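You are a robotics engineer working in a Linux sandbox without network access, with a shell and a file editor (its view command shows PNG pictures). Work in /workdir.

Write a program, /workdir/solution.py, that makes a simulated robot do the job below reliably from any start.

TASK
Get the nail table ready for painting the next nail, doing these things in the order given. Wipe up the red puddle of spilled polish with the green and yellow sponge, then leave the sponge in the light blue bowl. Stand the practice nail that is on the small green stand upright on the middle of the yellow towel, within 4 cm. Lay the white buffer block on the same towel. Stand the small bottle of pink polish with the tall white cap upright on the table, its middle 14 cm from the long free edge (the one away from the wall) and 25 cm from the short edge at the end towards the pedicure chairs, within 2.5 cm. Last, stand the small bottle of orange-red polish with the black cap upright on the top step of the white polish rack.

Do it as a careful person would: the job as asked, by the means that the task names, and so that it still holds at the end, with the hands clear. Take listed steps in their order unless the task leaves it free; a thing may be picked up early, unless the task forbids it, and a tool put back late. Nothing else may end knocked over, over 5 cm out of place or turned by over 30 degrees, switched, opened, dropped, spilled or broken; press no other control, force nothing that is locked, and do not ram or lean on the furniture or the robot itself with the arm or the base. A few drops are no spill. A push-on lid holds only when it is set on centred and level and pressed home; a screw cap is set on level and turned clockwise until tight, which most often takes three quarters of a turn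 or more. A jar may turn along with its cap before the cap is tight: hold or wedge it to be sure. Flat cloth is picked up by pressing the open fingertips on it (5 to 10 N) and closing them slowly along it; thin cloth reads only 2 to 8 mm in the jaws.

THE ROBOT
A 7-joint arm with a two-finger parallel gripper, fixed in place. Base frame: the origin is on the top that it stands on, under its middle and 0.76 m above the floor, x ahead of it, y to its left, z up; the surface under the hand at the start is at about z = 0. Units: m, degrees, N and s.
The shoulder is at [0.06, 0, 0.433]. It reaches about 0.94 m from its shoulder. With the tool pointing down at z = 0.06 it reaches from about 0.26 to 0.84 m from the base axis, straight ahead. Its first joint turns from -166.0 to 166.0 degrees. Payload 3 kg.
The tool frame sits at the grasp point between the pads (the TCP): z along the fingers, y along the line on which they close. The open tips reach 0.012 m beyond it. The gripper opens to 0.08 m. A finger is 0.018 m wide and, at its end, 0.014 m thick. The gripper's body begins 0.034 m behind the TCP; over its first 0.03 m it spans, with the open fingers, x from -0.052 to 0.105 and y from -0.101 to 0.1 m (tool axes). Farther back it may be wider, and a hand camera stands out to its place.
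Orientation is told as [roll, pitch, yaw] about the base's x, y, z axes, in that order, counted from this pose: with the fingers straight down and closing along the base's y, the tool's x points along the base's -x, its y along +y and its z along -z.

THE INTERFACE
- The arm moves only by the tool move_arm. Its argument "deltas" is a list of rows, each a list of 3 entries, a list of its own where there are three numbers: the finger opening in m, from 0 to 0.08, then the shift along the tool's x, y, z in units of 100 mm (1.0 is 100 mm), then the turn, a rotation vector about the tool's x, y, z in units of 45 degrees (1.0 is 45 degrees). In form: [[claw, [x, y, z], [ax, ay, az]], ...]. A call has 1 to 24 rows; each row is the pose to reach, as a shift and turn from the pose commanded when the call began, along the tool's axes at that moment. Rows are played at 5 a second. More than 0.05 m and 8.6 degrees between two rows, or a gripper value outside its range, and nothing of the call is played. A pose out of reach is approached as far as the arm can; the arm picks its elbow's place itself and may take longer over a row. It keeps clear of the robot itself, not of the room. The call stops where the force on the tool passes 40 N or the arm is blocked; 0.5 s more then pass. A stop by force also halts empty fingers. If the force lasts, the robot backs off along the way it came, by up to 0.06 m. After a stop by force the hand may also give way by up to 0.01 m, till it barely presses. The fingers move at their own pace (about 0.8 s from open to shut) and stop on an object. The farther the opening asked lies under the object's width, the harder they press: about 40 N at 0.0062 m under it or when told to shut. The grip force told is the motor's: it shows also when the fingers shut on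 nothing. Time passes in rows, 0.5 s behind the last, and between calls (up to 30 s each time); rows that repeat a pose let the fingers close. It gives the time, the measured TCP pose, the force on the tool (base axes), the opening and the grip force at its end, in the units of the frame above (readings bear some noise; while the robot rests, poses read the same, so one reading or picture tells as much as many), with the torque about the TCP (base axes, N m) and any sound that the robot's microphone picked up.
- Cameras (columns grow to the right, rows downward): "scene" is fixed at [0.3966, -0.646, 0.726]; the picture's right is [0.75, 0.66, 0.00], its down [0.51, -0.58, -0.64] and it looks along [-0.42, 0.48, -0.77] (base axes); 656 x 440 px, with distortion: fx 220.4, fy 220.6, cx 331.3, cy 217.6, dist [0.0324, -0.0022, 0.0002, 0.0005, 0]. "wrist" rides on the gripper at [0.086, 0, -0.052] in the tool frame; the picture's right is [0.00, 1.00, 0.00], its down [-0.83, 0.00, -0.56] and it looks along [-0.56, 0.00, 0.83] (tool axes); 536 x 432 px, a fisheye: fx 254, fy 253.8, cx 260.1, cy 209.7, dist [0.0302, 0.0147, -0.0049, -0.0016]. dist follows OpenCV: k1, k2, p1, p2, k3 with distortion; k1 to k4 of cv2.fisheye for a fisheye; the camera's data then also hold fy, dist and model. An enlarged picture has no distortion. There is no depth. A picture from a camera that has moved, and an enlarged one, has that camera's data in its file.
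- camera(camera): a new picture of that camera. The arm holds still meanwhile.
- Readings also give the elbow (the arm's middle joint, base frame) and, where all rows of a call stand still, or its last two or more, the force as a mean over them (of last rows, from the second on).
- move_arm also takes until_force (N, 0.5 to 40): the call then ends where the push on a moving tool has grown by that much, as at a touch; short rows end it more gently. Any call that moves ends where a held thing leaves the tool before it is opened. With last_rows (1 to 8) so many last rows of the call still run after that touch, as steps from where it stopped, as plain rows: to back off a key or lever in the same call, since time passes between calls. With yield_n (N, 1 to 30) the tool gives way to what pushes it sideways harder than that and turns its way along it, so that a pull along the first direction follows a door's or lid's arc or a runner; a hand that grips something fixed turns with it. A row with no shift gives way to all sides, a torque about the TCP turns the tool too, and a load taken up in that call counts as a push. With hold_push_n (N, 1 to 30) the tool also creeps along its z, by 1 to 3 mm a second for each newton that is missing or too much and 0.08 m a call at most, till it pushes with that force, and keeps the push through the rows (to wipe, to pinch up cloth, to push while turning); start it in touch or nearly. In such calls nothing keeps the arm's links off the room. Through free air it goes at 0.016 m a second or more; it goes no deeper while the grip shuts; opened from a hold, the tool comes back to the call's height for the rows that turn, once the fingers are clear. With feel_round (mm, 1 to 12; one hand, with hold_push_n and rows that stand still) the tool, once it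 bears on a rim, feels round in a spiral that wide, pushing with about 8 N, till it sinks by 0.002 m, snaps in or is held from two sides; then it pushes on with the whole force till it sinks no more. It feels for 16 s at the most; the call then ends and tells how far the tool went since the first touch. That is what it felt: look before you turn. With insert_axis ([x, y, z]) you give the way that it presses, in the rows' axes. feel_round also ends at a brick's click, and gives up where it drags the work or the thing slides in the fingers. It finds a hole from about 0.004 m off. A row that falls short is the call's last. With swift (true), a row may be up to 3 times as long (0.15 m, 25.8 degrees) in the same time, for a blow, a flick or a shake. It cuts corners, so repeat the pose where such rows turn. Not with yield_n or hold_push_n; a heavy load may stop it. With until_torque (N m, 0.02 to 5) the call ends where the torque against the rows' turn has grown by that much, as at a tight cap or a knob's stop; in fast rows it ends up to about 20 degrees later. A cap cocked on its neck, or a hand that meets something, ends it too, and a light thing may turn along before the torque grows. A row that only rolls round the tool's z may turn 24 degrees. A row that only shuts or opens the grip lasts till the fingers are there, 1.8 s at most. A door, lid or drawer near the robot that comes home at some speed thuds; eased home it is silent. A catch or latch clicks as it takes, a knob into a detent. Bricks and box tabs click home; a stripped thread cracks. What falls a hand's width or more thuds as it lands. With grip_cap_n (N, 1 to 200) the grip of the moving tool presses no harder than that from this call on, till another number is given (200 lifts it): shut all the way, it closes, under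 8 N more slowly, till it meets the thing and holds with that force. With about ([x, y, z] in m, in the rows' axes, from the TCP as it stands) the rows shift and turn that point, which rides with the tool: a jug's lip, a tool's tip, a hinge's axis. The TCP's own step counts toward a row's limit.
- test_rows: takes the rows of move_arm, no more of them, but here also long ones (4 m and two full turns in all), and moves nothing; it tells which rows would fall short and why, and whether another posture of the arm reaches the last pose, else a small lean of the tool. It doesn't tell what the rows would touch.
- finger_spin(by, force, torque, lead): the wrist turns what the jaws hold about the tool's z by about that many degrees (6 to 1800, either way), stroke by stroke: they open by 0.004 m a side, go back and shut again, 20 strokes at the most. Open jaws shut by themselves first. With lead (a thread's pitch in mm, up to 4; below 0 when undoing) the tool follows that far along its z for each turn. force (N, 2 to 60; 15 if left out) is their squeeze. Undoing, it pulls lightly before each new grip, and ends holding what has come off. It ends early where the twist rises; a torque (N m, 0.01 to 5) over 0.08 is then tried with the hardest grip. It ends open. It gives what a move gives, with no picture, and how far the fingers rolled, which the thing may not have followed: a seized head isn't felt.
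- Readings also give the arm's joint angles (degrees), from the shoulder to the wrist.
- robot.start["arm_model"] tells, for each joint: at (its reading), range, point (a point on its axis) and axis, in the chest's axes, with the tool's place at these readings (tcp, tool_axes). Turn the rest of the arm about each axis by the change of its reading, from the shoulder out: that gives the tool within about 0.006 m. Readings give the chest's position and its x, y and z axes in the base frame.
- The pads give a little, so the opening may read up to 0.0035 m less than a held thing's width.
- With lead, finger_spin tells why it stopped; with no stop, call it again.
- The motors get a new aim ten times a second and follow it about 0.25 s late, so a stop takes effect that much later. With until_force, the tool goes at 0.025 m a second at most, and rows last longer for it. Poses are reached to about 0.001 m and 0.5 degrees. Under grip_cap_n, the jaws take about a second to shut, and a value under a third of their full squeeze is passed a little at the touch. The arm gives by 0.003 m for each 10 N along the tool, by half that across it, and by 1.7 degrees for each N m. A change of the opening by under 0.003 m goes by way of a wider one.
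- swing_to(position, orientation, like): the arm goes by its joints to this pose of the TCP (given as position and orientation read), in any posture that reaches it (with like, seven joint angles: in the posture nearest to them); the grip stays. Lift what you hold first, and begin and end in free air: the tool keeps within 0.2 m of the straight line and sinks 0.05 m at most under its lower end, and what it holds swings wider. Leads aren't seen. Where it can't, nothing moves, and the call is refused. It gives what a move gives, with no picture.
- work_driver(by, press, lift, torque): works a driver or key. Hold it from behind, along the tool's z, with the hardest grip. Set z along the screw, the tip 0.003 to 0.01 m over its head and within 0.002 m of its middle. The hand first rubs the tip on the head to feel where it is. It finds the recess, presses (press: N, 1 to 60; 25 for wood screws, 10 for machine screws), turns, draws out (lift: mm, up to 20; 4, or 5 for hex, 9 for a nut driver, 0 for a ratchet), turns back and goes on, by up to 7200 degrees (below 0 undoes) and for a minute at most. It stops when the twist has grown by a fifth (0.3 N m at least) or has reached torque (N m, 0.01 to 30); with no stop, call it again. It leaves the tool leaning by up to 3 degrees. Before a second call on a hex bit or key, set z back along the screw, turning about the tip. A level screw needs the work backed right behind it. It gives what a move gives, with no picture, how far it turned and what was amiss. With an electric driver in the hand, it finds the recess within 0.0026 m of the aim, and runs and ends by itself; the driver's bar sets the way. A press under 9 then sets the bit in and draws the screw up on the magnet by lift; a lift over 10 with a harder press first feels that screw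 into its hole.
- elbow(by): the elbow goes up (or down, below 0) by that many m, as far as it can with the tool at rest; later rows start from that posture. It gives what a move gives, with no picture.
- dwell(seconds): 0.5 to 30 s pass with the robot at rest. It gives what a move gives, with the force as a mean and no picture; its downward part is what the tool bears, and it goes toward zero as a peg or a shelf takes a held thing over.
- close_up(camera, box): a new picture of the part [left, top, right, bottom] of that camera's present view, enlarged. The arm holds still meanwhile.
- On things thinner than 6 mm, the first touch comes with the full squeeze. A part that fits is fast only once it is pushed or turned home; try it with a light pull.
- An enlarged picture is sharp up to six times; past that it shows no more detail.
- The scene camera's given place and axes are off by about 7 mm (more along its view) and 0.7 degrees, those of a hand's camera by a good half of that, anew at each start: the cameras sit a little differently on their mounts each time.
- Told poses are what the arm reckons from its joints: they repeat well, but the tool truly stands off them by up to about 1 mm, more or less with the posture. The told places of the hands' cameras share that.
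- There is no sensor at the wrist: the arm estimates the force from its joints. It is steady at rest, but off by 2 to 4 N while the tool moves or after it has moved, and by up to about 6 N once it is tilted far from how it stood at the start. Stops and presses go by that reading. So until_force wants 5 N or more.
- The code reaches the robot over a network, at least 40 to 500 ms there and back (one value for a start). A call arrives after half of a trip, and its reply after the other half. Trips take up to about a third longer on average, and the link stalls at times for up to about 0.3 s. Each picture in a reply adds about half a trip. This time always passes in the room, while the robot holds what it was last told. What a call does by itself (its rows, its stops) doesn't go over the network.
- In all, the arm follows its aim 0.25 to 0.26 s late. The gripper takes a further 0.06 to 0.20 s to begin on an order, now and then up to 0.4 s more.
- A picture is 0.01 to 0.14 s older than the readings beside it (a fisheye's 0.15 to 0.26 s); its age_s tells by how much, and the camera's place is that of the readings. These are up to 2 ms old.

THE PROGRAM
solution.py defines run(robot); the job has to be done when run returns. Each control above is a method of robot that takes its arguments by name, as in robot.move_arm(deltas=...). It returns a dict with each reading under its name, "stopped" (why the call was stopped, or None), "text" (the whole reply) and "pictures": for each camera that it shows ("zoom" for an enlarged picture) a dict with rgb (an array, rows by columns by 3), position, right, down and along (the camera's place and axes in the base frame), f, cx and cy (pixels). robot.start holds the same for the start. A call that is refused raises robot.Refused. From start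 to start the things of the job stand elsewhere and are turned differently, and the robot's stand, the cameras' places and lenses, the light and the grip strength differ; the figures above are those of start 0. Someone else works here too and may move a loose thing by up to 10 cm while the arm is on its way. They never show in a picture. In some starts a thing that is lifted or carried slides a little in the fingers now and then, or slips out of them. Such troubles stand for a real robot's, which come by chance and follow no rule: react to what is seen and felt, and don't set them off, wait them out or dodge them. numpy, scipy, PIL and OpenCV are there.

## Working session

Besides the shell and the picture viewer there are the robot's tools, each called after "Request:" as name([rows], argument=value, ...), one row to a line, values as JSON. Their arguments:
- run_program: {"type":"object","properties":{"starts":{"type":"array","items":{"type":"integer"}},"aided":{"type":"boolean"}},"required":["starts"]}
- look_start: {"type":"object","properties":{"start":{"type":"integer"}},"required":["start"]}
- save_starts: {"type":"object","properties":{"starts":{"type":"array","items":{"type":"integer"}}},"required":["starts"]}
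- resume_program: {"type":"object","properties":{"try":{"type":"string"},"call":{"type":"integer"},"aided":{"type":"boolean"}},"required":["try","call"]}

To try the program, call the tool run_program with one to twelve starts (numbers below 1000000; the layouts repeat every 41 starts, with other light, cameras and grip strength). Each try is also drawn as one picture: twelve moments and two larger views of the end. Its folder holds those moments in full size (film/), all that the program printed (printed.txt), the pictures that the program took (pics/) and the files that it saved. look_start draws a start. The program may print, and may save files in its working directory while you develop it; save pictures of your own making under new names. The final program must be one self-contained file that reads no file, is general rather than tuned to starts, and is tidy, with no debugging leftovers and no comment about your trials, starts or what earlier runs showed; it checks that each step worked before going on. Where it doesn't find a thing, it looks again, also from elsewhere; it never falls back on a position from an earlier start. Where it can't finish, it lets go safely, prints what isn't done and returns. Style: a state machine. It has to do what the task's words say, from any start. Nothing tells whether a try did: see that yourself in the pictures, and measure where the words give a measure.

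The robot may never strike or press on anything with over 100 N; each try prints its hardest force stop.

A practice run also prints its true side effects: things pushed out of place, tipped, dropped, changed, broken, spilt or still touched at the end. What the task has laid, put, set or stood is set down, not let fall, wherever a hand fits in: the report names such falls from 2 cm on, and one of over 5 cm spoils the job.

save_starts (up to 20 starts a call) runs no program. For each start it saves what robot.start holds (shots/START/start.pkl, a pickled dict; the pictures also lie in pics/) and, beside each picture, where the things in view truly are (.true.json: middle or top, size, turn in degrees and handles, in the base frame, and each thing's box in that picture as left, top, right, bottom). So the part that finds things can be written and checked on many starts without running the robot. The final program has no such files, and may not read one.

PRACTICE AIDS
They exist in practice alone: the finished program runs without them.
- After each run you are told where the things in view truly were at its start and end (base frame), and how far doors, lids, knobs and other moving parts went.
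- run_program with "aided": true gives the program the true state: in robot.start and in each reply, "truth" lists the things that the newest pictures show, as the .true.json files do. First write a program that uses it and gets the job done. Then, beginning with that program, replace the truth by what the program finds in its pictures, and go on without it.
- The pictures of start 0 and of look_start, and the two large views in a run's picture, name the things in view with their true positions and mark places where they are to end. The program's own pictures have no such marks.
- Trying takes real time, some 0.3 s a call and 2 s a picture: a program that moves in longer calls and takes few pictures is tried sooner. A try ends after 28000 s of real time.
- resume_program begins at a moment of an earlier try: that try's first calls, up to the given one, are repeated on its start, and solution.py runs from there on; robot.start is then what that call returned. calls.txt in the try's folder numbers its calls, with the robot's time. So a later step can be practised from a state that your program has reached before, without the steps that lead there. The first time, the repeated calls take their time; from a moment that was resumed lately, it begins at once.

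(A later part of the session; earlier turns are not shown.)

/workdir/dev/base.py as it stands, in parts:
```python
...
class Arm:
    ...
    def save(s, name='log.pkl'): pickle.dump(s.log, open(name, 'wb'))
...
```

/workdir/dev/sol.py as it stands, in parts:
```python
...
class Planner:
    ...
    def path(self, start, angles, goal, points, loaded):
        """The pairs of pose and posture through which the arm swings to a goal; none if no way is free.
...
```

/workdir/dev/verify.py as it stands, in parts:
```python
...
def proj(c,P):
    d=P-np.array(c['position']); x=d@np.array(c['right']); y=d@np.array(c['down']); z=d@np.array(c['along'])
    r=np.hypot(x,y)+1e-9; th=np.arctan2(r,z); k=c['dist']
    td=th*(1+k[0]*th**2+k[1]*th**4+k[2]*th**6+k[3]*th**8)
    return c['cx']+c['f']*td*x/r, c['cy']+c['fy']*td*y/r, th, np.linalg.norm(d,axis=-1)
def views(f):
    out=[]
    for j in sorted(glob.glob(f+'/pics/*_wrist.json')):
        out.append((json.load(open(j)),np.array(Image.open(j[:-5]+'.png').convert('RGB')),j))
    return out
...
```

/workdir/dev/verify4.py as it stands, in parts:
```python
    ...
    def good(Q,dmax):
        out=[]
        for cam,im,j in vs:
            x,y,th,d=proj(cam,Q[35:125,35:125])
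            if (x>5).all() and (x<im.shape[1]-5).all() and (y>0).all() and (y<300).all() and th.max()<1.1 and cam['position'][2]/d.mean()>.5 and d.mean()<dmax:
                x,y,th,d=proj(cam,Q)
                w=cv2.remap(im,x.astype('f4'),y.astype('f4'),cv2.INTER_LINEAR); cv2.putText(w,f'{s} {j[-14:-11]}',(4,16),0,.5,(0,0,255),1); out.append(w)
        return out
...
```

Request:
run_program(starts=[5025,5026,5027,5028,5029,5030,5031,5032,5033,5034,5035,5036])

```text
start 5025: the program ran to its end; ended at 284 s after 179 calls; force stops 0; side effects: none; picture: runs/042_start5025/film.png
truly, at the start (base frame, m): sponge middle [0.368, 0.006, 0.016]; soak bowl middle [0.257, -0.269, 0.028], turned 0.0 degrees; practice nail on the green stand middle [0.295, 0.295, 0.013], turned 176.0 degrees; yellow hand towel middle [0.287, 0.782, 0.003], its own corners [[0.133, 0.632, 0.003], [0.415, 0.627, 0.003], [0.431, 0.914, 0.003], [0.148, 0.92, 0.003]], 100% lying open; white buffer block middle [0.141, 0.535, 0.013], turned 49.0 degrees; pink polish middle [0.2, 0.3, 0.025], turned -90.0 degrees; nail table top [0.255, 0.225, 0.0], turned 0.0 degrees; coral polish middle [0.26, 0.23, 0.025], turned -70.0 degrees; top step of the polish rack top [0.587, 0.193, 0.061], turned -6.0 degrees; taupe polish brush cap middle [0.593, 0.232, 0.104], turned -101.0 degrees; black polish brush cap middle [0.54, 0.329, 0.054], turned -94.0 degrees; white polish brush cap middle [0.533, 0.264, 0.054], turned -90.0 degrees; teal polish brush cap middle [0.587, 0.177, 0.104], turned -101.0 degrees; nail lamp key middle [0.36, 0.5, 0.099], slid to -0.0 (shut 0.0, open 0.002); mint polish brush cap middle [0.525, 0.2, 0.054], turned -107.0 degrees; taupe polish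 middle [0.593, 0.232, 0.087], turned -101.0 degrees
truly, at the end (base frame, m): sponge middle [0.257, -0.27, 0.036]; soak bowl middle [0.257, -0.269, 0.028], turned 0.0 degrees; practice nail on the green stand middle [0.291, 0.782, 0.018], turned 14.0 degrees; yellow hand towel middle [0.287, 0.782, 0.003], its own corners [[0.133, 0.632, 0.003], [0.415, 0.628, 0.003], [0.431, 0.913, 0.004], [0.148, 0.92, 0.003]], 100% lying open; white buffer block middle [0.219, 0.727, 0.018], turned 59.0 degrees; pink polish middle [0.02, 0.701, 0.025], turned -61.0 degrees; nail table top [0.255, 0.225, 0.0], turned 0.0 degrees; coral polish middle [0.602, 0.298, 0.087], turned 55.0 degrees; top step of the polish rack top [0.587, 0.193, 0.061], turned -7.0 degrees; sanitiser spray trigger middle [0.404, -0.29, 0.18], turned to -0.0 degrees (shut 0.0, open 20.0); pumice stone middle [0.23, -0.4, 0.016], turned 20.0 degrees; sanitiser spray middle [0.435, -0.29, 0.112], turned 0.0 degrees; black emery board middle [0.05, -0.3, 0.002], turned 0.0 degrees; nail brush middle [0.05, -0.2, 0.017], turned 0.0 degrees; spa disinfectant cap middle [0.565, -0.27, 0.174], turned -90.0 degrees; teaspoon middle [0.41, -0.43, 0.007], turned 10.0 degrees
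truly, parts that move: nail lamp key slides from 0 (shut) to 2 (open) mm: -0 at the start, -0 to -0 on the way, -0 at the end; sanitiser spray trigger turns from 0 (shut) to 20 (open) degrees: -0 at the start, -0 to -0 on the way, -0 at the end; massage lotion pump slides from 0 (shut) to 13 (open) mm: -0 at the start, -0 to -0 on the way, -0 at the end; dial turns from 0 (shut) to 355 (open) degrees: 0 at the start, 0 to 0 on the way, 0 at the end
The table is ready.

start 5026: the program ran to its end; ended at 355 s after 199 calls; force stops 0; side effects: none; picture: runs/042_start5026/film.png
truly, at the start (base frame, m): sponge middle [0.122, -0.168, 0.016]; soak bowl middle [0.258, -0.331, 0.028], turned -95.0 degrees; practice nail on the green stand middle [0.34, 0.26, 0.013], turned -10.0 degrees; yellow hand towel middle [0.287, 0.682, 0.003], its own corners [[0.133, 0.532, 0.003], [0.415, 0.527, 0.003], [0.431, 0.814, 0.003], [0.148, 0.82, 0.003]], 100% lying open; white buffer block middle [0.196, 0.303, 0.013], turned 100.0 degrees; pink polish middle [0.2, 0.2, 0.025], turned -90.0 degrees; nail table top [0.255, 0.125, 0.0], turned 0.0 degrees; coral polish middle [0.26, 0.13, 0.025], turned -70.0 degrees; top step of the polish rack top [0.585, 0.04, 0.061], turned 0.0 degrees; nail lamp key middle [0.36, 0.4, 0.099], slid to -0.0 (shut 0.0, open 0.002); pink polish brush cap middle [0.2, 0.2, 0.042], turned -90.0 degrees; nail lamp middle [0.4, 0.4, 0.049], turned 0.0 degrees
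truly, at the end (base frame, m): sponge middle [0.258, -0.331, 0.036]; soak bowl middle [0.258, -0.331, 0.028], turned -95.0 degrees; practice nail on the green stand middle [0.292, 0.691, 0.018], turned 24.0 degrees; yellow hand towel middle [0.288, 0.682, 0.003], its own corners [[0.134, 0.533, 0.003], [0.415, 0.527, 0.003], [0.431, 0.814, 0.003], [0.148, 0.82, 0.003]], 100% lying open; white buffer block middle [0.214, 0.624, 0.018], turned 87.0 degrees; nail table top [0.255, 0.125, 0.0], turned 0.0 degrees; coral polish middle [0.586, 0.148, 0.087], turned 75.0 degrees; top step of the polish rack top [0.585, 0.04, 0.061], turned 0.0 degrees; sanitiser spray trigger middle [0.404, -0.39, 0.18], turned to -0.0 degrees (shut 0.0, open 20.0); sanitiser spray middle [0.435, -0.39, 0.112], turned 0.0 degrees; spa disinfectant cap middle [0.565, -0.37, 0.174], turned -90.0 degrees; pumice stone middle [0.23, -0.5, 0.016], turned 20.0 degrees; practice nail on the blue stand middle [0.4, -0.28, 0.013], turned 0.0 degrees; cotton swab middle [0.325, -0.203, 0.003], turned 8.0 degrees; cotton swab middle [0.325, -0.182, 0.003], turned 4.0 degrees; nail brush middle [0.05, -0.3, 0.017], turned 0.0 degrees
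truly, parts that move: nail lamp key slides from 0 (shut) to 2 (open) mm: -0 at the start, -0 to -0 on the way, -0 at the end; sanitiser spray trigger turns from 0 (shut) to 20 (open) degrees: -0 at the start, -0 to -0 on the way, -0 at the end; massage lotion pump slides from 0 (shut) to 13 (open) mm: -0 at the start, -0 to -0 on the way, -0 at the end; dial turns from 0 (shut) to 355 (open) degrees: 0 at the start, 0 to 0 on the way, 0 at the end
The table is ready.

start 5027: the program ran to its end; ended at 348 s after 199 calls; force stops 0; side effects: none; picture: runs/042_start5027/film.png
truly, at the start (base frame, m): sponge middle [0.106, -0.177, 0.016]; soak bowl middle [0.25, -0.468, 0.028], turned 95.0 degrees; practice nail on the green stand middle [0.423, 0.106, 0.013], turned -57.0 degrees; yellow hand towel middle [0.287, 0.582, 0.003], its own corners [[0.133, 0.432, 0.003], [0.415, 0.427, 0.003], [0.431, 0.714, 0.003], [0.148, 0.72, 0.003]], 100% lying open; white buffer block middle [0.202, 0.376, 0.013], turned -93.0 degrees; pink polish middle [0.2, 0.1, 0.025], turned -90.0 degrees; nail table top [0.255, 0.025, 0.0], turned 0.0 degrees; coral polish middle [0.26, 0.03, 0.025], turned -70.0 degrees; top step of the polish rack top [0.585, -0.06, 0.061], turned 0.0 degrees; nail lamp key middle [0.36, 0.3, 0.099], slid to -0.0 (shut 0.0, open 0.002); nail lamp middle [0.4, 0.3, 0.049], turned 0.0 degrees; massage lotion pump middle [0.561, 0.54, 0.156], slid to -0.0 (shut 0.0, open 0.013); nail lamp plug middle [0.624, 0.47, 0.2], turned -90.0 degrees; pink polish brush cap middle [0.2, 0.1, 0.042], turned -90.0 degrees; nail lamp cord middle [0.584, 0.407, 0.036]; massage lotion bottle middle [0.575, 0.54, 0.061], turned -90.0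 degrees
truly, at the end (base frame, m): sponge middle [0.25, -0.468, 0.036]; soak bowl middle [0.25, -0.468, 0.028], turned 95.0 degrees; practice nail on the green stand middle [0.288, 0.581, 0.018], turned -7.0 degrees; yellow hand towel middle [0.287, 0.582, 0.003], its own corners [[0.133, 0.432, 0.003], [0.415, 0.427, 0.003], [0.43, 0.714, 0.004], [0.148, 0.72, 0.003]], 100% lying open; white buffer block middle [0.295, 0.657, 0.018], turned -3.0 degrees; pink polish middle [0.02, 0.499, 0.025], turned -24.0 degrees; nail table top [0.255, 0.025, 0.0], turned 0.0 degrees; coral polish middle [0.586, 0.044, 0.087], turned 80.0 degrees; top step of the polish rack top [0.585, -0.06, 0.061], turned 0.0 degrees; sanitiser spray trigger middle [0.404, -0.49, 0.18], turned to -0.0 degrees (shut 0.0, open 20.0); nail brush middle [0.05, -0.4, 0.017], turned 0.0 degrees; practice nail on the black stand middle [0.209, -0.21, 0.013], turned 0.0 degrees; cotton swab middle [0.325, -0.303, 0.003], turned 8.0 degrees; cotton swab middle [0.325, -0.282, 0.003], turned 4.0 degrees; cotton swab middle [0.325, -0.26, 0.003], turned 0.0 degrees; sanitiser spray middle [0.435, -0.49, 0.112], turned 0.0 degrees
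truly, parts that move: nail lamp key slides from 0 (shut) to 2 (open) mm: -0 at the start, -0 to -0 on the way, -0 at the end; massage lotion pump slides from 0 (shut) to 13 (open) mm: -0 at the start, -0 to -0 on the way, -0 at the end; sanitiser spray trigger turns from 0 (shut) to 20 (open) degrees: -0 at the start, -0 to -0 on the way, -0 at the end; dial turns from 0 (shut) to 355 (open) degrees: 0 at the start, 0 to 0 on the way, 0 at the end
The table is ready.

start 5028: the program ran to its end; ended at 347 s after 191 calls; force stops 0; side effects: none; picture: runs/042_start5028/film.png
truly, at the start (base frame, m): sponge middle [0.386, 0.018, 0.016]; soak bowl middle [0.251, -0.232, 0.028], turned 67.0 degrees; practice nail on the green stand middle [0.316, 0.3, 0.013], turned -155.0 degrees; yellow hand towel middle [0.287, 0.782, 0.003], its own corners [[0.133, 0.632, 0.003], [0.415, 0.627, 0.003], [0.431, 0.914, 0.003], [0.148, 0.92, 0.003]], 100% lying open; white buffer block middle [0.13, 0.252, 0.013], turned 7.0 degrees; pink polish middle [0.2, 0.3, 0.025], turned -90.0 degrees; nail table top [0.255, 0.225, 0.0], turned 0.0 degrees; coral polish middle [0.26, 0.23, 0.025], turned -70.0 degrees; top step of the polish rack top [0.585, 0.14, 0.061], turned 0.0 degrees; taupe polish brush cap middle [0.587, 0.18, 0.104], turned -95.0 degrees; black polish brush cap middle [0.523, 0.27, 0.054], turned -88.0 degrees; white polish brush cap middle [0.523, 0.205, 0.054], turned -84.0 degrees; teal polish brush cap middle [0.587, 0.125, 0.104], turned -94.0 degrees; taupe polish middle [0.587, 0.18, 0.087], turned -95.0 degrees; mint polish brush cap middle [0.523, 0.14, 0.054], turned -101.0 degrees; teal polish middle [0.587, 0.125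, 0.087], turned -94.0 degrees
truly, at the end (base frame, m): sponge middle [0.251, -0.232, 0.036]; soak bowl middle [0.251, -0.232, 0.028], turned 67.0 degrees; yellow hand towel middle [0.288, 0.782, 0.003], its own corners [[0.133, 0.633, 0.003], [0.415, 0.627, 0.003], [0.431, 0.914, 0.003], [0.148, 0.919, 0.003]], 100% lying open; white buffer block middle [0.216, 0.719, 0.018], turned 56.0 degrees; pink polish middle [0.021, 0.699, 0.025], turned -63.0 degrees; nail table top [0.255, 0.225, 0.0], turned 0.0 degrees; coral polish middle [0.584, 0.249, 0.087], turned 62.0 degrees; top step of the polish rack top [0.585, 0.14, 0.061], turned 0.0 degrees; sanitiser spray trigger middle [0.404, -0.29, 0.18], turned to -0.0 degrees (shut 0.0, open 20.0); pumice stone middle [0.23, -0.4, 0.016], turned 20.0 degrees; sanitiser spray middle [0.435, -0.29, 0.112], turned 0.0 degrees; spa disinfectant cap middle [0.565, -0.27, 0.174], turned -90.0 degrees; black emery board middle [0.05, -0.3, 0.002], turned 0.0 degrees; nail brush middle [0.05, -0.2, 0.017], turned 0.0 degrees; teaspoon middle [0.41, -0.43, 0.007], turned 10.0 degrees; practice nail on the blue stand middle [0.4, -0.18, 0.013], turned 0.0 degrees
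truly, parts that move: sanitiser spray trigger turns from 0 (shut) to 20 (open) degrees: -0 at the start, -0 to -0 on the way, -0 at the end; nail lamp key slides from 0 (shut) to 2 (open) mm: -0 at the start, -0 to -0 on the way, -0 at the end; massage lotion pump slides from 0 (shut) to 13 (open) mm: -0 at the start, -0 to -0 on the way, -0 at the end; dial turns from 0 (shut) to 355 (open) degrees: 0 at the start, 0 to 0 on the way, 0 at the end
REACH: the buffer block is not seen under the hand
The table is ready.

start 5029: the program ran to its end; ended at 343 s after 192 calls; force stops 0; side effects: none; picture: runs/042_start5029/film.png
truly, at the start (base frame, m): sponge middle [0.433, 0.025, 0.016]; soak bowl middle [0.249, -0.249, 0.028], turned 68.0 degrees; practice nail on the green stand middle [0.412, 0.342, 0.013], turned -24.0 degrees; yellow hand towel middle [0.287, 0.782, 0.003], its own corners [[0.133, 0.632, 0.003], [0.415, 0.627, 0.003], [0.431, 0.914, 0.003], [0.148, 0.92, 0.003]], 100% lying open; white buffer block middle [0.18, 0.4, 0.013], turned -64.0 degrees; pink polish middle [0.2, 0.3, 0.025], turned -90.0 degrees; nail table top [0.255, 0.225, 0.0], turned 0.0 degrees; coral polish middle [0.26, 0.23, 0.025], turned -70.0 degrees; top step of the polish rack top [0.585, 0.14, 0.061], turned 0.0 degrees; yellow polish brush cap middle [0.587, 0.07, 0.104], turned -80.0 degrees; lilac polish brush cap middle [0.587, 0.015, 0.104], turned -100.0 degrees; teal polish brush cap middle [0.587, 0.125, 0.104], turned -94.0 degrees; taupe polish brush cap middle [0.587, 0.18, 0.104], turned -95.0 degrees; navy polish brush cap middle [0.523, 0.075, 0.054], turned -82.0 degrees; yellow polish middle [0.587, 0.07, 0.087],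 turned -80.0 degrees; plum polish brush cap middle [0.523, 0.01, 0.054], turned -90.0 degrees
truly, at the end (base frame, m): sponge middle [0.25, -0.248, 0.036]; soak bowl middle [0.249, -0.249, 0.028], turned 68.0 degrees; yellow hand towel middle [0.287, 0.782, 0.003], its own corners [[0.134, 0.632, 0.003], [0.414, 0.628, 0.003], [0.43, 0.914, 0.003], [0.148, 0.919, 0.003]], 100% lying open; pink polish middle [0.019, 0.702, 0.025], turned -58.0 degrees; coral polish middle [0.586, 0.25, 0.087], turned 102.0 degrees; top step of the polish rack top [0.585, 0.14, 0.061], turned 0.0 degrees; sanitiser spray trigger middle [0.404, -0.29, 0.18], turned to -0.0 degrees (shut 0.0, open 20.0); pumice stone middle [0.23, -0.4, 0.016], turned 20.0 degrees; sanitiser spray middle [0.435, -0.29, 0.112], turned 0.0 degrees; spa disinfectant cap middle [0.565, -0.27, 0.174], turned -90.0 degrees; black emery board middle [0.05, -0.3, 0.002], turned 0.0 degrees; nail brush middle [0.05, -0.2, 0.017], turned 0.0 degrees; teaspoon middle [0.41, -0.43, 0.007], turned 10.0 degrees; practice nail on the blue stand middle [0.4, -0.18, 0.013], turned 0.0 degrees; salt tub lid middle [0.556, -0.4, 0.081], turned -90.0 degrees; cotton swab middle [0.325, -0.103, 0.003], turned 8.0 degrees
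truly, parts that move: sanitiser spray trigger turns from 0 (shut) to 20 (open) degrees: -0 at the start, -0 to -0 on the way, -0 at the end; nail lamp key slides from 0 (shut) to 2 (open) mm: -0 at the start, -0 to -0 on the way, -0 at the end; massage lotion pump slides from 0 (shut) to 13 (open) mm: -0 at the start, -0 to -0 on the way, -0 at the end; dial turns from 0 (shut) to 355 (open) degrees: 0 at the start, 0 to 0 on the way, 0 at the end
The table is ready.

start 5030: the program ran to its end; ended at 382 s after 188 calls; force stops 0; side effects: none; picture: runs/042_start5030/film.png
truly, at the start (base frame, m): sponge middle [0.114, -0.23, 0.016]; soak bowl middle [0.244, -0.444, 0.028], turned 9.0 degrees; practice nail on the green stand middle [0.327, 0.095, 0.013], turned 100.0 degrees; yellow hand towel middle [0.287, 0.582, 0.003], its own corners [[0.133, 0.432, 0.003], [0.415, 0.427, 0.003], [0.431, 0.714, 0.003], [0.148, 0.72, 0.003]], 100% lying open; white buffer block middle [0.183, 0.339, 0.013], turned 128.0 degrees; pink polish middle [0.2, 0.1, 0.025], turned -90.0 degrees; nail table top [0.255, 0.025, 0.0], turned 0.0 degrees; coral polish middle [0.26, 0.03, 0.025], turned -70.0 degrees; top step of the polish rack top [0.593, -0.03, 0.061], turned 0.0 degrees; nail lamp key middle [0.36, 0.3, 0.099], slid to -0.0 (shut 0.0, open 0.002); pink polish brush cap middle [0.2, 0.1, 0.042], turned -90.0 degrees; nail lamp middle [0.4, 0.3, 0.049], turned 0.0 degrees
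truly, at the end (base frame, m): sponge middle [0.245, -0.445, 0.036]; soak bowl middle [0.244, -0.444, 0.028], turned 9.0 degrees; practice nail on the green stand middle [0.287, 0.578, 0.018], turned 151.0 degrees; yellow hand towel middle [0.287, 0.582, 0.003], its own corners [[0.133, 0.432, 0.003], [0.415, 0.427, 0.003], [0.43, 0.714, 0.004], [0.148, 0.72, 0.003]], 100% lying open; white buffer block middle [0.294, 0.657, 0.018], turned 179.0 degrees; pink polish middle [0.02, 0.495, 0.025], turned -22.0 degrees; nail table top [0.255, 0.025, 0.0], turned 0.0 degrees; coral polish middle [0.595, 0.075, 0.087], turned 92.0 degrees; top step of the polish rack top [0.593, -0.03, 0.061], turned 0.0 degrees; sanitiser spray trigger middle [0.404, -0.49, 0.18], turned to -0.0 degrees (shut 0.0, open 20.0); nail brush middle [0.05, -0.4, 0.017], turned 0.0 degrees; practice nail on the black stand middle [0.209, -0.21, 0.013], turned 0.0 degrees; cotton swab middle [0.325, -0.303, 0.003], turned 8.0 degrees; cotton swab middle [0.325, -0.282, 0.003], turned 4.0 degrees; cotton swab middle [0.325, -0.26, 0.003], turned 0.0 degrees; sanitiser spray middle [0.435, -0.49, 0.112], turned 0.0 degrees
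truly, parts that move: nail lamp key slides from 0 (shut) to 2 (open) mm: -0 at the start, -0 to -0 on the way, -0 at the end; sanitiser spray trigger turns from 0 (shut) to 20 (open) degrees: -0 at the start, -0 to -0 on the way, -0 at the end; massage lotion pump slides from 0 (shut) to 13 (open) mm: -0 at the start, -0 to -0 on the way, -0 at the end; dial turns from 0 (shut) to 355 (open) degrees: 0 at the start, 0 to 0 on the way, 0 at the end
The table is ready.

start 5031: the program ran to its end; ended at 391 s after 212 calls; force stops 0; side effects: none; picture: runs/042_start5031/film.png
truly, at the start (base frame, m): sponge middle [0.136, -0.187, 0.016]; soak bowl middle [0.258, -0.326, 0.028], turned -103.0 degrees; practice nail on the green stand middle [0.345, 0.191, 0.013], turned 75.0 degrees; yellow hand towel middle [0.287, 0.682, 0.003], its own corners [[0.133, 0.532, 0.003], [0.415, 0.527, 0.003], [0.431, 0.814, 0.003], [0.148, 0.82, 0.003]], 100% lying open; white buffer block middle [0.167, 0.286, 0.013], turned -136.0 degrees; pink polish middle [0.2, 0.2, 0.025], turned -90.0 degrees; nail table top [0.255, 0.125, 0.0], turned 0.0 degrees; coral polish middle [0.26, 0.13, 0.025], turned -70.0 degrees; top step of the polish rack top [0.585, 0.04, 0.061], turned 0.0 degrees; taupe polish brush cap middle [0.587, 0.08, 0.104], turned -95.0 degrees; teal polish brush cap middle [0.587, 0.025, 0.104], turned -94.0 degrees; yellow polish brush cap middle [0.587, -0.03, 0.104], turned -80.0 degrees; mint polish brush cap middle [0.523, 0.04, 0.054], turned -101.0 degrees; white polish brush cap middle [0.523, 0.105, 0.054], turned -84.0 degrees; taupe polish middle [0.587, 0.08, 0.087], turned -95.0 degrees; teal polish middle [0.587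, 0.025, 0.087], turned -94.0 degrees
truly, at the end (base frame, m): sponge middle [0.258, -0.327, 0.036]; soak bowl middle [0.258, -0.326, 0.028], turned -103.0 degrees; practice nail on the green stand middle [0.292, 0.687, 0.018], turned 90.0 degrees; yellow hand towel middle [0.287, 0.682, 0.003], its own corners [[0.134, 0.534, 0.003], [0.414, 0.527, 0.003], [0.43, 0.814, 0.004], [0.148, 0.819, 0.003]], 100% lying open; white buffer block middle [0.217, 0.623, 0.018], turned -30.0 degrees; pink polish middle [0.022, 0.598, 0.025], turned -53.0 degrees; coral polish middle [0.588, 0.148, 0.087], turned 91.0 degrees; top step of the polish rack top [0.585, 0.04, 0.061], turned 0.0 degrees; sanitiser spray trigger middle [0.404, -0.39, 0.18], turned to -0.0 degrees (shut 0.0, open 20.0); sanitiser spray middle [0.435, -0.39, 0.112], turned 0.0 degrees; spa disinfectant cap middle [0.565, -0.37, 0.174], turned -90.0 degrees; practice nail on the blue stand middle [0.4, -0.28, 0.013], turned 0.0 degrees; cotton swab middle [0.325, -0.203, 0.003], turned 8.0 degrees; pumice stone middle [0.23, -0.5, 0.016], turned 20.0 degrees; cotton swab middle [0.325, -0.182, 0.003], turned 4.0 degrees; nail brush middle [0.05, -0.3, 0.017], turned 0.0 degrees
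truly, parts that move: nail lamp key slides from 0 (shut) to 2 (open) mm: -0 at the start, -0 to -0 on the way, -0 at the end; sanitiser spray trigger turns from 0 (shut) to 20 (open) degrees: -0 at the start, -0 to -0 on the way, -0 at the end; massage lotion pump slides from 0 (shut) to 13 (open) mm: -0 at the start, -0 to -0 on the way, -0 at the end; dial turns from 0 (shut) to 355 (open) degrees: 0 at the start, 0 to 0 on the way, 0 at the end
REACH: the practice nail is not seen under the hand
The table is ready.

start 5032: the program ran to its end; ended at 293 s after 179 calls; force stops 0; side effects: none; picture: runs/042_start5032/film.png
truly, at the start (base frame, m): sponge middle [0.407, 0.015, 0.016]; soak bowl middle [0.282, -0.25, 0.028], turned -81.0 degrees; practice nail on the green stand middle [0.32, 0.255, 0.013], turned 81.0 degrees; yellow hand towel middle [0.287, 0.782, 0.003], its own corners [[0.133, 0.632, 0.003], [0.415, 0.627, 0.003], [0.431, 0.914, 0.003], [0.148, 0.92, 0.003]], 100% lying open; white buffer block middle [0.08, 0.306, 0.013], turned 44.0 degrees; pink polish middle [0.2, 0.3, 0.025], turned -90.0 degrees; nail table top [0.255, 0.225, 0.0], turned 0.0 degrees; coral polish middle [0.26, 0.23, 0.025], turned -70.0 degrees; top step of the polish rack top [0.585, 0.14, 0.061], turned 0.0 degrees; nail lamp key middle [0.36, 0.5, 0.099], slid to -0.0 (shut 0.0, open 0.002); pink polish brush cap middle [0.2, 0.3, 0.042], turned -90.0 degrees; coral polish brush cap middle [0.26, 0.23, 0.042], turned -70.0 degrees; nail lamp middle [0.4, 0.5, 0.049], turned 0.0 degrees; black polish brush cap middle [0.523, 0.27, 0.054], turned -88.0 degrees; white polish brush cap middle [0.523, 0.205, 0.054], turned -84.0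 degrees; black polish middle [0.523, 0.27, 0.037], turned -88.0 degrees
truly, at the end (base frame, m): sponge middle [0.282, -0.25, 0.037]; soak bowl middle [0.282, -0.25, 0.028], turned -81.0 degrees; practice nail on the green stand middle [0.299, 0.787, 0.018], turned -106.0 degrees; yellow hand towel middle [0.287, 0.782, 0.003], its own corners [[0.133, 0.632, 0.003], [0.414, 0.628, 0.003], [0.43, 0.913, 0.004], [0.148, 0.92, 0.003]], 100% lying open; white buffer block middle [0.289, 0.718, 0.018], turned -32.0 degrees; pink polish middle [0.016, 0.699, 0.025], turned -64.0 degrees; nail table top [0.255, 0.225, 0.0], turned 0.0 degrees; coral polish middle [0.584, 0.247, 0.087], turned 102.0 degrees; top step of the polish rack top [0.585, 0.14, 0.061], turned 0.0 degrees; sanitiser spray trigger middle [0.404, -0.29, 0.18], turned to -0.0 degrees (shut 0.0, open 20.0); sanitiser spray middle [0.435, -0.29, 0.112], turned 0.0 degrees; pumice stone middle [0.23, -0.4, 0.016], turned 20.0 degrees; spa disinfectant cap middle [0.565, -0.27, 0.174], turned -90.0 degrees; teaspoon middle [0.41, -0.43, 0.007], turned 10.0 degrees; black emery board middle [0.05, -0.3, 0.002], turned 0.0 degrees; practice nail on the blue stand middle [0.4, -0.18, 0.013], turned 0.0 degrees
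truly, parts that move: nail lamp key slides from 0 (shut) to 2 (open) mm: -0 at the start, -0 to -0 on the way, -0 at the end; sanitiser spray trigger turns from 0 (shut) to 20 (open) degrees: -0 at the start, -0 to -0 on the way, -0 at the end; massage lotion pump slides from 0 (shut) to 13 (open) mm: -0 at the start, -0 to -0 on the way, -0 at the end; dial turns from 0 (shut) to 355 (open) degrees: 0 at the start, 0 to 0 on the way, 0 at the end
The table is ready.

start 5033: the program ran to its end; ended at 297 s after 177 calls; force stops 0; side effects: none; picture: runs/042_start5033/film.png
truly, at the start (base frame, m): sponge middle [0.355, 0.016, 0.016]; soak bowl middle [0.263, -0.256, 0.028], turned 72.0 degrees; practice nail on the green stand middle [0.394, 0.256, 0.013], turned 137.0 degrees; yellow hand towel middle [0.287, 0.782, 0.003], its own corners [[0.133, 0.632, 0.003], [0.415, 0.627, 0.003], [0.431, 0.914, 0.003], [0.148, 0.92, 0.003]], 100% lying open; white buffer block middle [0.11, 0.388, 0.013], turned 75.0 degrees; pink polish middle [0.2, 0.3, 0.025], turned -90.0 degrees; nail table top [0.255, 0.225, 0.0], turned 0.0 degrees; coral polish middle [0.26, 0.23, 0.025], turned -70.0 degrees; top step of the polish rack top [0.585, 0.14, 0.061], turned 0.0 degrees; coral polish brush cap middle [0.26, 0.23, 0.042], turned -70.0 degrees; pink polish brush cap middle [0.2, 0.3, 0.042], turned -90.0 degrees; black polish brush cap middle [0.523, 0.27, 0.054], turned -88.0 degrees; nail lamp key middle [0.36, 0.5, 0.099], slid to -0.0 (shut 0.0, open 0.002); white polish brush cap middle [0.523, 0.205, 0.054], turned -84.0 degrees; black polish middle [0.523, 0.27, 0.037], turned -88.0 degrees; mint polish brush cap middle [0.523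, 0.14, 0.054], turned -101.0 degrees
truly, at the end (base frame, m): sponge middle [0.263, -0.257, 0.036]; soak bowl middle [0.263, -0.256, 0.028], turned 72.0 degrees; practice nail on the green stand middle [0.295, 0.788, 0.018], turned 58.0 degrees; yellow hand towel middle [0.287, 0.782, 0.003], its own corners [[0.133, 0.633, 0.003], [0.415, 0.627, 0.003], [0.431, 0.914, 0.003], [0.148, 0.92, 0.003]], 100% lying open; white buffer block middle [0.221, 0.721, 0.018], turned -5.0 degrees; pink polish middle [0.019, 0.705, 0.025], turned -65.0 degrees; nail table top [0.255, 0.225, 0.0], turned 0.0 degrees; coral polish middle [0.586, 0.245, 0.087], turned 93.0 degrees; top step of the polish rack top [0.585, 0.14, 0.061], turned 0.0 degrees; sanitiser spray trigger middle [0.404, -0.29, 0.18], turned to -0.0 degrees (shut 0.0, open 20.0); pumice stone middle [0.23, -0.4, 0.016], turned 20.0 degrees; sanitiser spray middle [0.435, -0.29, 0.112], turned 0.0 degrees; black emery board middle [0.05, -0.3, 0.002], turned 0.0 degrees; spa disinfectant cap middle [0.565, -0.27, 0.174], turned -90.0 degrees; nail brush middle [0.05, -0.2, 0.017], turned 0.0 degrees; teaspoon middle [0.41, -0.43, 0.007], turned 10.0 degrees
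truly, parts that move: nail lamp key slides from 0 (shut) to 2 (open) mm: -0 at the start, -0 to -0 on the way, -0 at the end; sanitiser spray trigger turns from 0 (shut) to 20 (open) degrees: -0 at the start, -0 to -0 on the way, -0 at the end; massage lotion pump slides from 0 (shut) to 13 (open) mm: -0 at the start, -0 to -0 on the way, -0 at the end; dial turns from 0 (shut) to 355 (open) degrees: 0 at the start, 0 to 0 on the way, 0 at the end
The table is ready.

start 5034: the program ran to its end; ended at 370 s after 182 calls; force stops 0; side effects: none; picture: runs/042_start5034/film.png
truly, at the start (base frame, m): sponge middle [0.254, -0.225, 0.016]; soak bowl middle [0.035, -0.377, 0.028], turned -46.0 degrees; practice nail on the green stand middle [0.516, -0.121, 0.013], turned -139.0 degrees; yellow hand towel middle [0.756, 0.35, 0.003], its own corners [[0.541, 0.353, 0.003], [0.737, 0.15, 0.003], [0.951, 0.342, 0.003], [0.755, 0.546, 0.003]], 100% lying open; white buffer block middle [0.227, 0.161, 0.013], turned -52.0 degrees; pink polish middle [0.354, 0.071, 0.025], turned -135.0 degrees; nail table top [0.339, -0.021, 0.0], turned -45.0 degrees; coral polish middle [0.346, -0.021, 0.025], turned -115.0 degrees; top step of the polish rack top [0.513, -0.314, 0.061], turned -45.0 degrees; yellow polish brush cap middle [0.465, -0.365, 0.104], turned -125.0 degrees; teal polish brush cap middle [0.504, -0.326, 0.104], turned -139.0 degrees; lilac polish brush cap middle [0.426, -0.404, 0.104], turned -145.0 degrees; taupe polish brush cap middle [0.542, -0.288, 0.104], turned -140.0 degrees; navy polish brush cap middle [0.423, -0.317, 0.054], turned -127.0 degrees; yellow polish middle [0.465, -0.365, 0.087], turned -125.0 degrees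; teal polish middle [0.504, -0.326, 0.087], turned -139.0 degrees
truly, at the end (base frame, m): sponge middle [0.035, -0.377, 0.037]; soak bowl middle [0.035, -0.377, 0.028], turned -46.0 degrees; practice nail on the green stand middle [0.764, 0.352, 0.018], turned -116.0 degrees; yellow hand towel middle [0.756, 0.35, 0.003], its own corners [[0.542, 0.353, 0.003], [0.737, 0.15, 0.003], [0.951, 0.342, 0.003], [0.755, 0.546, 0.003]], 100% lying open; white buffer block middle [0.668, 0.361, 0.018], turned -48.0 degrees; pink polish middle [0.511, 0.482, 0.025], turned -104.0 degrees; nail table top [0.339, -0.021, 0.0], turned -45.0 degrees; coral polish middle [0.591, -0.238, 0.087], turned 54.0 degrees; top step of the polish rack top [0.513, -0.314, 0.061], turned -45.0 degrees; sanitiser spray trigger middle [0.081, -0.491, 0.18], turned to -0.0 degrees (shut 0.0, open 20.0); sanitiser spray middle [0.103, -0.513, 0.112], turned -45.0 degrees; pumice stone middle [-0.12, -0.446, 0.016], turned -25.0 degrees; spa disinfectant cap middle [0.209, -0.59, 0.174], turned -135.0 degrees; nail brush middle [-0.106, -0.177, 0.017], turned -45.0 degrees; practice nail on the blue stand middle [0.156, -0.41, 0.013], turned -45.0 degrees; black emery board middle [-0.177, -0.248, 0.002], turned -45.0 degrees
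truly, parts that move: nail lamp key slides from 0 (shut) to 2 (open) mm: -0 at the start, -0 to -0 on the way, -0 at the end; sanitiser spray trigger turns from 0 (shut) to 20 (open) degrees: -0 at the start, -0 to -0 on the way, -0 at the end; massage lotion pump slides from 0 (shut) to 13 (open) mm: -0 at the start, -0 to -0 on the way, -0 at the end; dial turns from 0 (shut) to 355 (open) degrees: 0 at the start, 0 to 0 on the way, 0 at the end
The table is ready.

start 5035: the program ran to its end; ended at 416 s after 212 calls; force stops 0; side effects: none; picture: runs/042_start5035/film.png
truly, at the start (base frame, m): sponge middle [0.069, -0.191, 0.016]; soak bowl middle [0.0, -0.337, 0.028], turned 33.0 degrees; practice nail on the green stand middle [0.408, 0.005, 0.013], turned -69.0 degrees; yellow hand towel middle [0.756, 0.35, 0.003], its own corners [[0.541, 0.353, 0.003], [0.737, 0.15, 0.003], [0.951, 0.342, 0.003], [0.755, 0.546, 0.003]], 100% lying open; white buffer block middle [0.274, 0.231, 0.013], turned 86.0 degrees; pink polish middle [0.354, 0.071, 0.025], turned -135.0 degrees; nail table top [0.339, -0.021, 0.0], turned -45.0 degrees; coral polish middle [0.346, -0.021, 0.025], turned -115.0 degrees; top step of the polish rack top [0.513, -0.314, 0.061], turned -45.0 degrees; nail lamp key middle [0.608, 0.099, 0.099], slid to -0.0 (shut 0.0, open 0.002); pink polish brush cap middle [0.354, 0.071, 0.042], turned -135.0 degrees; nail lamp middle [0.636, 0.071, 0.049], turned -45.0 degrees; coral polish brush cap middle [0.346, -0.021, 0.042], turned -115.0 degrees
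truly, at the end (base frame, m): sponge middle [0.001, -0.337, 0.036]; soak bowl middle [0.0, -0.337, 0.028], turned 33.0 degrees; practice nail on the green stand middle [0.768, 0.352, 0.018], turned 111.0 degrees; yellow hand towel middle [0.756, 0.35, 0.003], its own corners [[0.541, 0.353, 0.003], [0.737, 0.15, 0.003], [0.951, 0.342, 0.003], [0.755, 0.546, 0.003]], 100% lying open; white buffer block middle [0.67, 0.361, 0.018], turned 42.0 degrees; pink polish middle [0.512, 0.48, 0.025], turned -105.0 degrees; nail table top [0.339, -0.021, 0.0], turned -45.0 degrees; coral polish middle [0.592, -0.239, 0.087], turned 54.0 degrees; top step of the polish rack top [0.513, -0.314, 0.061], turned -45.0 degrees; sanitiser spray trigger middle [0.081, -0.491, 0.18], turned to -0.0 degrees (shut 0.0, open 20.0); pumice stone middle [-0.12, -0.446, 0.016], turned -25.0 degrees; sanitiser spray middle [0.103, -0.513, 0.112], turned -45.0 degrees; nail brush middle [-0.106, -0.177, 0.017], turned -45.0 degrees; black emery board middle [-0.177, -0.248, 0.002], turned -45.0 degrees; practice nail on the blue stand middle [0.156, -0.41, 0.013], turned -45.0 degrees; spa disinfectant cap middle [0.209, -0.59, 0.174], turned -135.0 degrees
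truly, parts that move: nail lamp key slides from 0 (shut) to 2 (open) mm: -0 at the start, -0 to -0 on the way, -0 at the end; sanitiser spray trigger turns from 0 (shut) to 20 (open) degrees: -0 at the start, -0 to -0 on the way, -0 at the end; massage lotion pump slides from 0 (shut) to 13 (open) mm: -0 at the start, -0 to -0 on the way, -0 at the end; dial turns from 0 (shut) to 355 (open) degrees: 0 at the start, 0 to 0 on the way, 0 at the end
The table is ready.

start 5036: the program ran to its end; ended at 288 s after 178 calls; force stops 0; side effects: none; picture: runs/042_start5036/film.png
truly, at the start (base frame, m): sponge middle [0.331, 0.009, 0.016]; soak bowl middle [0.288, -0.227, 0.028], turned 87.0 degrees; practice nail on the green stand middle [0.425, 0.316, 0.013], turned -135.0 degrees; yellow hand towel middle [0.287, 0.782, 0.003], its own corners [[0.133, 0.632, 0.003], [0.415, 0.627, 0.003], [0.431, 0.914, 0.003], [0.148, 0.92, 0.003]], 100% lying open; white buffer block middle [0.184, 0.475, 0.013], turned -167.0 degrees; pink polish middle [0.2, 0.3, 0.025], turned -90.0 degrees; nail table top [0.255, 0.225, 0.0], turned 0.0 degrees; coral polish middle [0.26, 0.23, 0.025], turned -70.0 degrees; top step of the polish rack top [0.585, 0.14, 0.061], turned 0.0 degrees; pink polish brush cap middle [0.2, 0.3, 0.042], turned -90.0 degrees; nail lamp key middle [0.36, 0.5, 0.099], slid to -0.0 (shut 0.0, open 0.002); coral polish brush cap middle [0.26, 0.23, 0.042], turned -70.0 degrees; nail lamp middle [0.4, 0.5, 0.049], turned 0.0 degrees; practice nail on the gold stand middle [0.185, 0.14, 0.013], turned 0.0 degrees; practice nail on the grey stand middle [0.197, 0.065, 0.013], turned 0.0 degrees; black polish brush cap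 middle [0.523, 0.27, 0.054], turned -88.0 degrees
truly, at the end (base frame, m): sponge middle [0.288, -0.227, 0.037]; soak bowl middle [0.288, -0.227, 0.028], turned 87.0 degrees; practice nail on the green stand middle [0.291, 0.789, 0.018], turned 28.0 degrees; yellow hand towel middle [0.289, 0.782, 0.003], its own corners [[0.134, 0.634, 0.003], [0.415, 0.627, 0.003], [0.431, 0.914, 0.003], [0.15, 0.917, 0.003]], 100% lying open; white buffer block middle [0.215, 0.724, 0.018], turned 176.0 degrees; pink polish middle [0.019, 0.7, 0.025], turned -60.0 degrees; nail table top [0.255, 0.225, 0.0], turned 0.0 degrees; coral polish middle [0.586, 0.249, 0.087], turned 95.0 degrees; top step of the polish rack top [0.585, 0.14, 0.061], turned 0.0 degrees; sanitiser spray trigger middle [0.404, -0.29, 0.18], turned to -0.0 degrees (shut 0.0, open 20.0); sanitiser spray middle [0.435, -0.29, 0.112], turned 0.0 degrees; pumice stone middle [0.23, -0.4, 0.016], turned 20.0 degrees; spa disinfectant cap middle [0.565, -0.27, 0.174], turned -90.0 degrees; practice nail on the blue stand middle [0.4, -0.18, 0.013], turned 0.0 degrees; teaspoon middle [0.41, -0.43, 0.007], turned 10.0 degrees; salt tub lid middle [0.556, -0.4, 0.081], turned -90.0 degrees
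truly, parts that move: nail lamp key slides from 0 (shut) to 2 (open) mm: -0 at the start, -0 to -0 on the way, -0 at the end; sanitiser spray trigger turns from 0 (shut) to 20 (open) degrees: -0 at the start, -0 to -0 on the way, -0 at the end; massage lotion pump slides from 0 (shut) to 13 (open) mm: -0 at the start, -0 to -0 on the way, -0 at the end; dial turns from 0 (shut) to 355 (open) degrees: 0 at the start, 0 to 0 on the way, 0 at the end
The table is ready.
```

Request:
save_starts(starts=[5025,5026,5027,5028,5029,5030,5031,5032,5033,5034,5035,5036])

```text
shots/5025: start.pkl, pics/000_scene.true.json, pics/000_wrist.true.json
shots/5026: start.pkl, pics/000_scene.true.json, pics/000_wrist.true.json
shots/5027: start.pkl, pics/000_scene.true.json, pics/000_wrist.true.json
shots/5028: start.pkl, pics/000_scene.true.json, pics/000_wrist.true.json
shots/5029: start.pkl, pics/000_scene.true.json, pics/000_wrist.true.json
shots/5030: start.pkl, pics/000_scene.true.json, pics/000_wrist.true.json
shots/5031: start.pkl, pics/000_scene.true.json, pics/000_wrist.true.json
shots/5032: start.pkl, pics/000_scene.true.json, pics/000_wrist.true.json
shots/5033: start.pkl, pics/000_scene.true.json, pics/000_wrist.true.json
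shots/5034: start.pkl, pics/000_scene.true.json, pics/000_wrist.true.json
shots/5035: start.pkl, pics/000_scene.true.json, pics/000_wrist.true.json
shots/5036: start.pkl, pics/000_scene.true.json, pics/000_wrist.true.json
```

```bash
cd /workdir
python3 dev/verify4.py 042 dev/vc.png $(seq 5025 5036); cat > dev/verify7.py <<'E'
import sys; sys.path.insert(0,'dev')
from verify import *
rows=[]
for s in (5028,5029):
    vs=views(f'runs/042_start{s}'); c=np.array([.287,.782,.006]); g=np.arange(.16,-.16,-.001)[:320]
    Q=c+g[:,None,None]*[1,0,0]+g[None,:,None]*[0,1,0]; out=[]
    for cam,im,j in vs[-12:]:
        x,y,th,d=proj(cam,c[None])
        if 60<x[0]<476 and 20<y[0]<290 and d[0]<.4:
            x,y,_,_=proj(cam,Q); w=cv2.remap(im,x.astype('f4'),y.astype('f4'),1); cv2.circle(w,(160,160),40,(0,0,255),1); cv2.putText(w,f'{s} {j[-14:-11]}',(4,16),0,.5,(0,0,255),1); out.append(w)
    out=out[-3:]; out+=[np.zeros((320,320,3),'u1')]*(3-len(out)); rows.append(np.hstack(out))
Image.fromarray(np.vstack(rows)).save('dev/vf.png')
E
python3 dev/verify7.py
```

```text
(no output)
```

View /workdir/dev/vc.png

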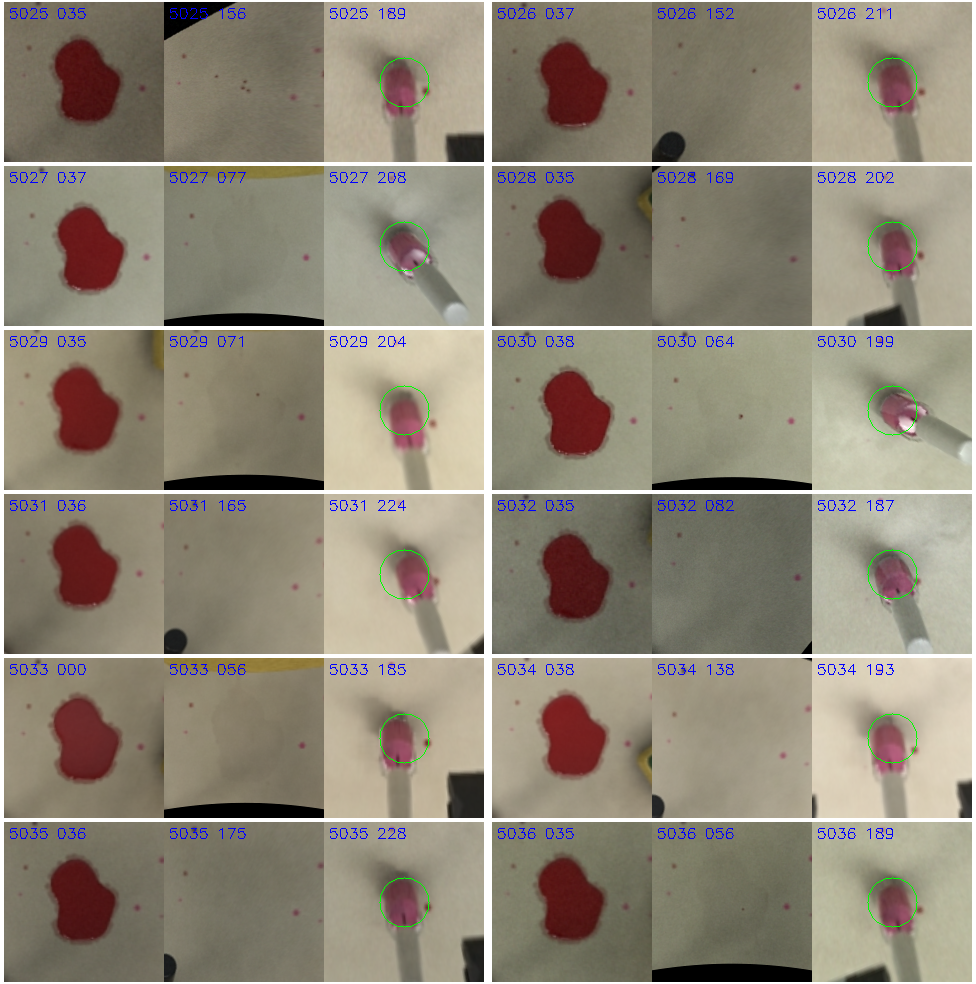

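View /workdir/dev/vf.png

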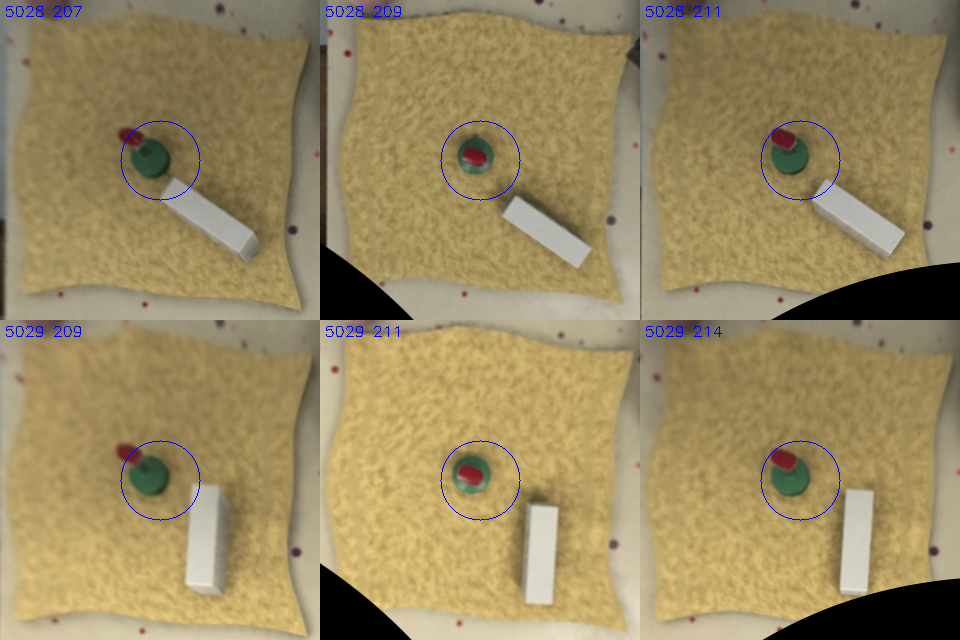

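```bash
cd /workdir; md5sum solution.py dev/final_v2.py runs/042_start5036/solution.py runs/040_start5013/solution.py; head -30 solution.py; grep -c "print(" solution.py
```

```text
a9590bd48a03d06f64b654619c125a10  solution.py
a9590bd48a03d06f64b654619c125a10  dev/final_v2.py
a9590bd48a03d06f64b654619c125a10  runs/042_start5036/solution.py
a9590bd48a03d06f64b654619c125a10  runs/040_start5013/solution.py
"""Gets the nail table ready for painting the next nail.

The hand camera surveys the table, is calibrated on the paint spots of its top, and gives a height map of what
stands there. Things are found by fitting coloured models to the pictures. Grips, set-down poses and paths are
planned against the height map. A state machine (class Job) takes the steps in order and checks each of them.

Units are metres, newtons and radians unless a name or a comment says degrees.
"""
import itertools
import time
from dataclasses import dataclass, replace
from enum import Enum, auto

import cv2
import numpy as np
from scipy import ndimage
from scipy.optimize import minimize
from scipy.spatial import cKDTree
from scipy.spatial.transform import Rotation

UP = np.array([0.0, 0.0, 1.0])
TOOL_DOWN = np.diag([-1.0, 1.0, -1.0])
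OPEN = 0.08
YAWS = np.radians(np.arange(0, 360, 10))


class Trouble(Exception):
    """A step did not go as planned."""


11
```

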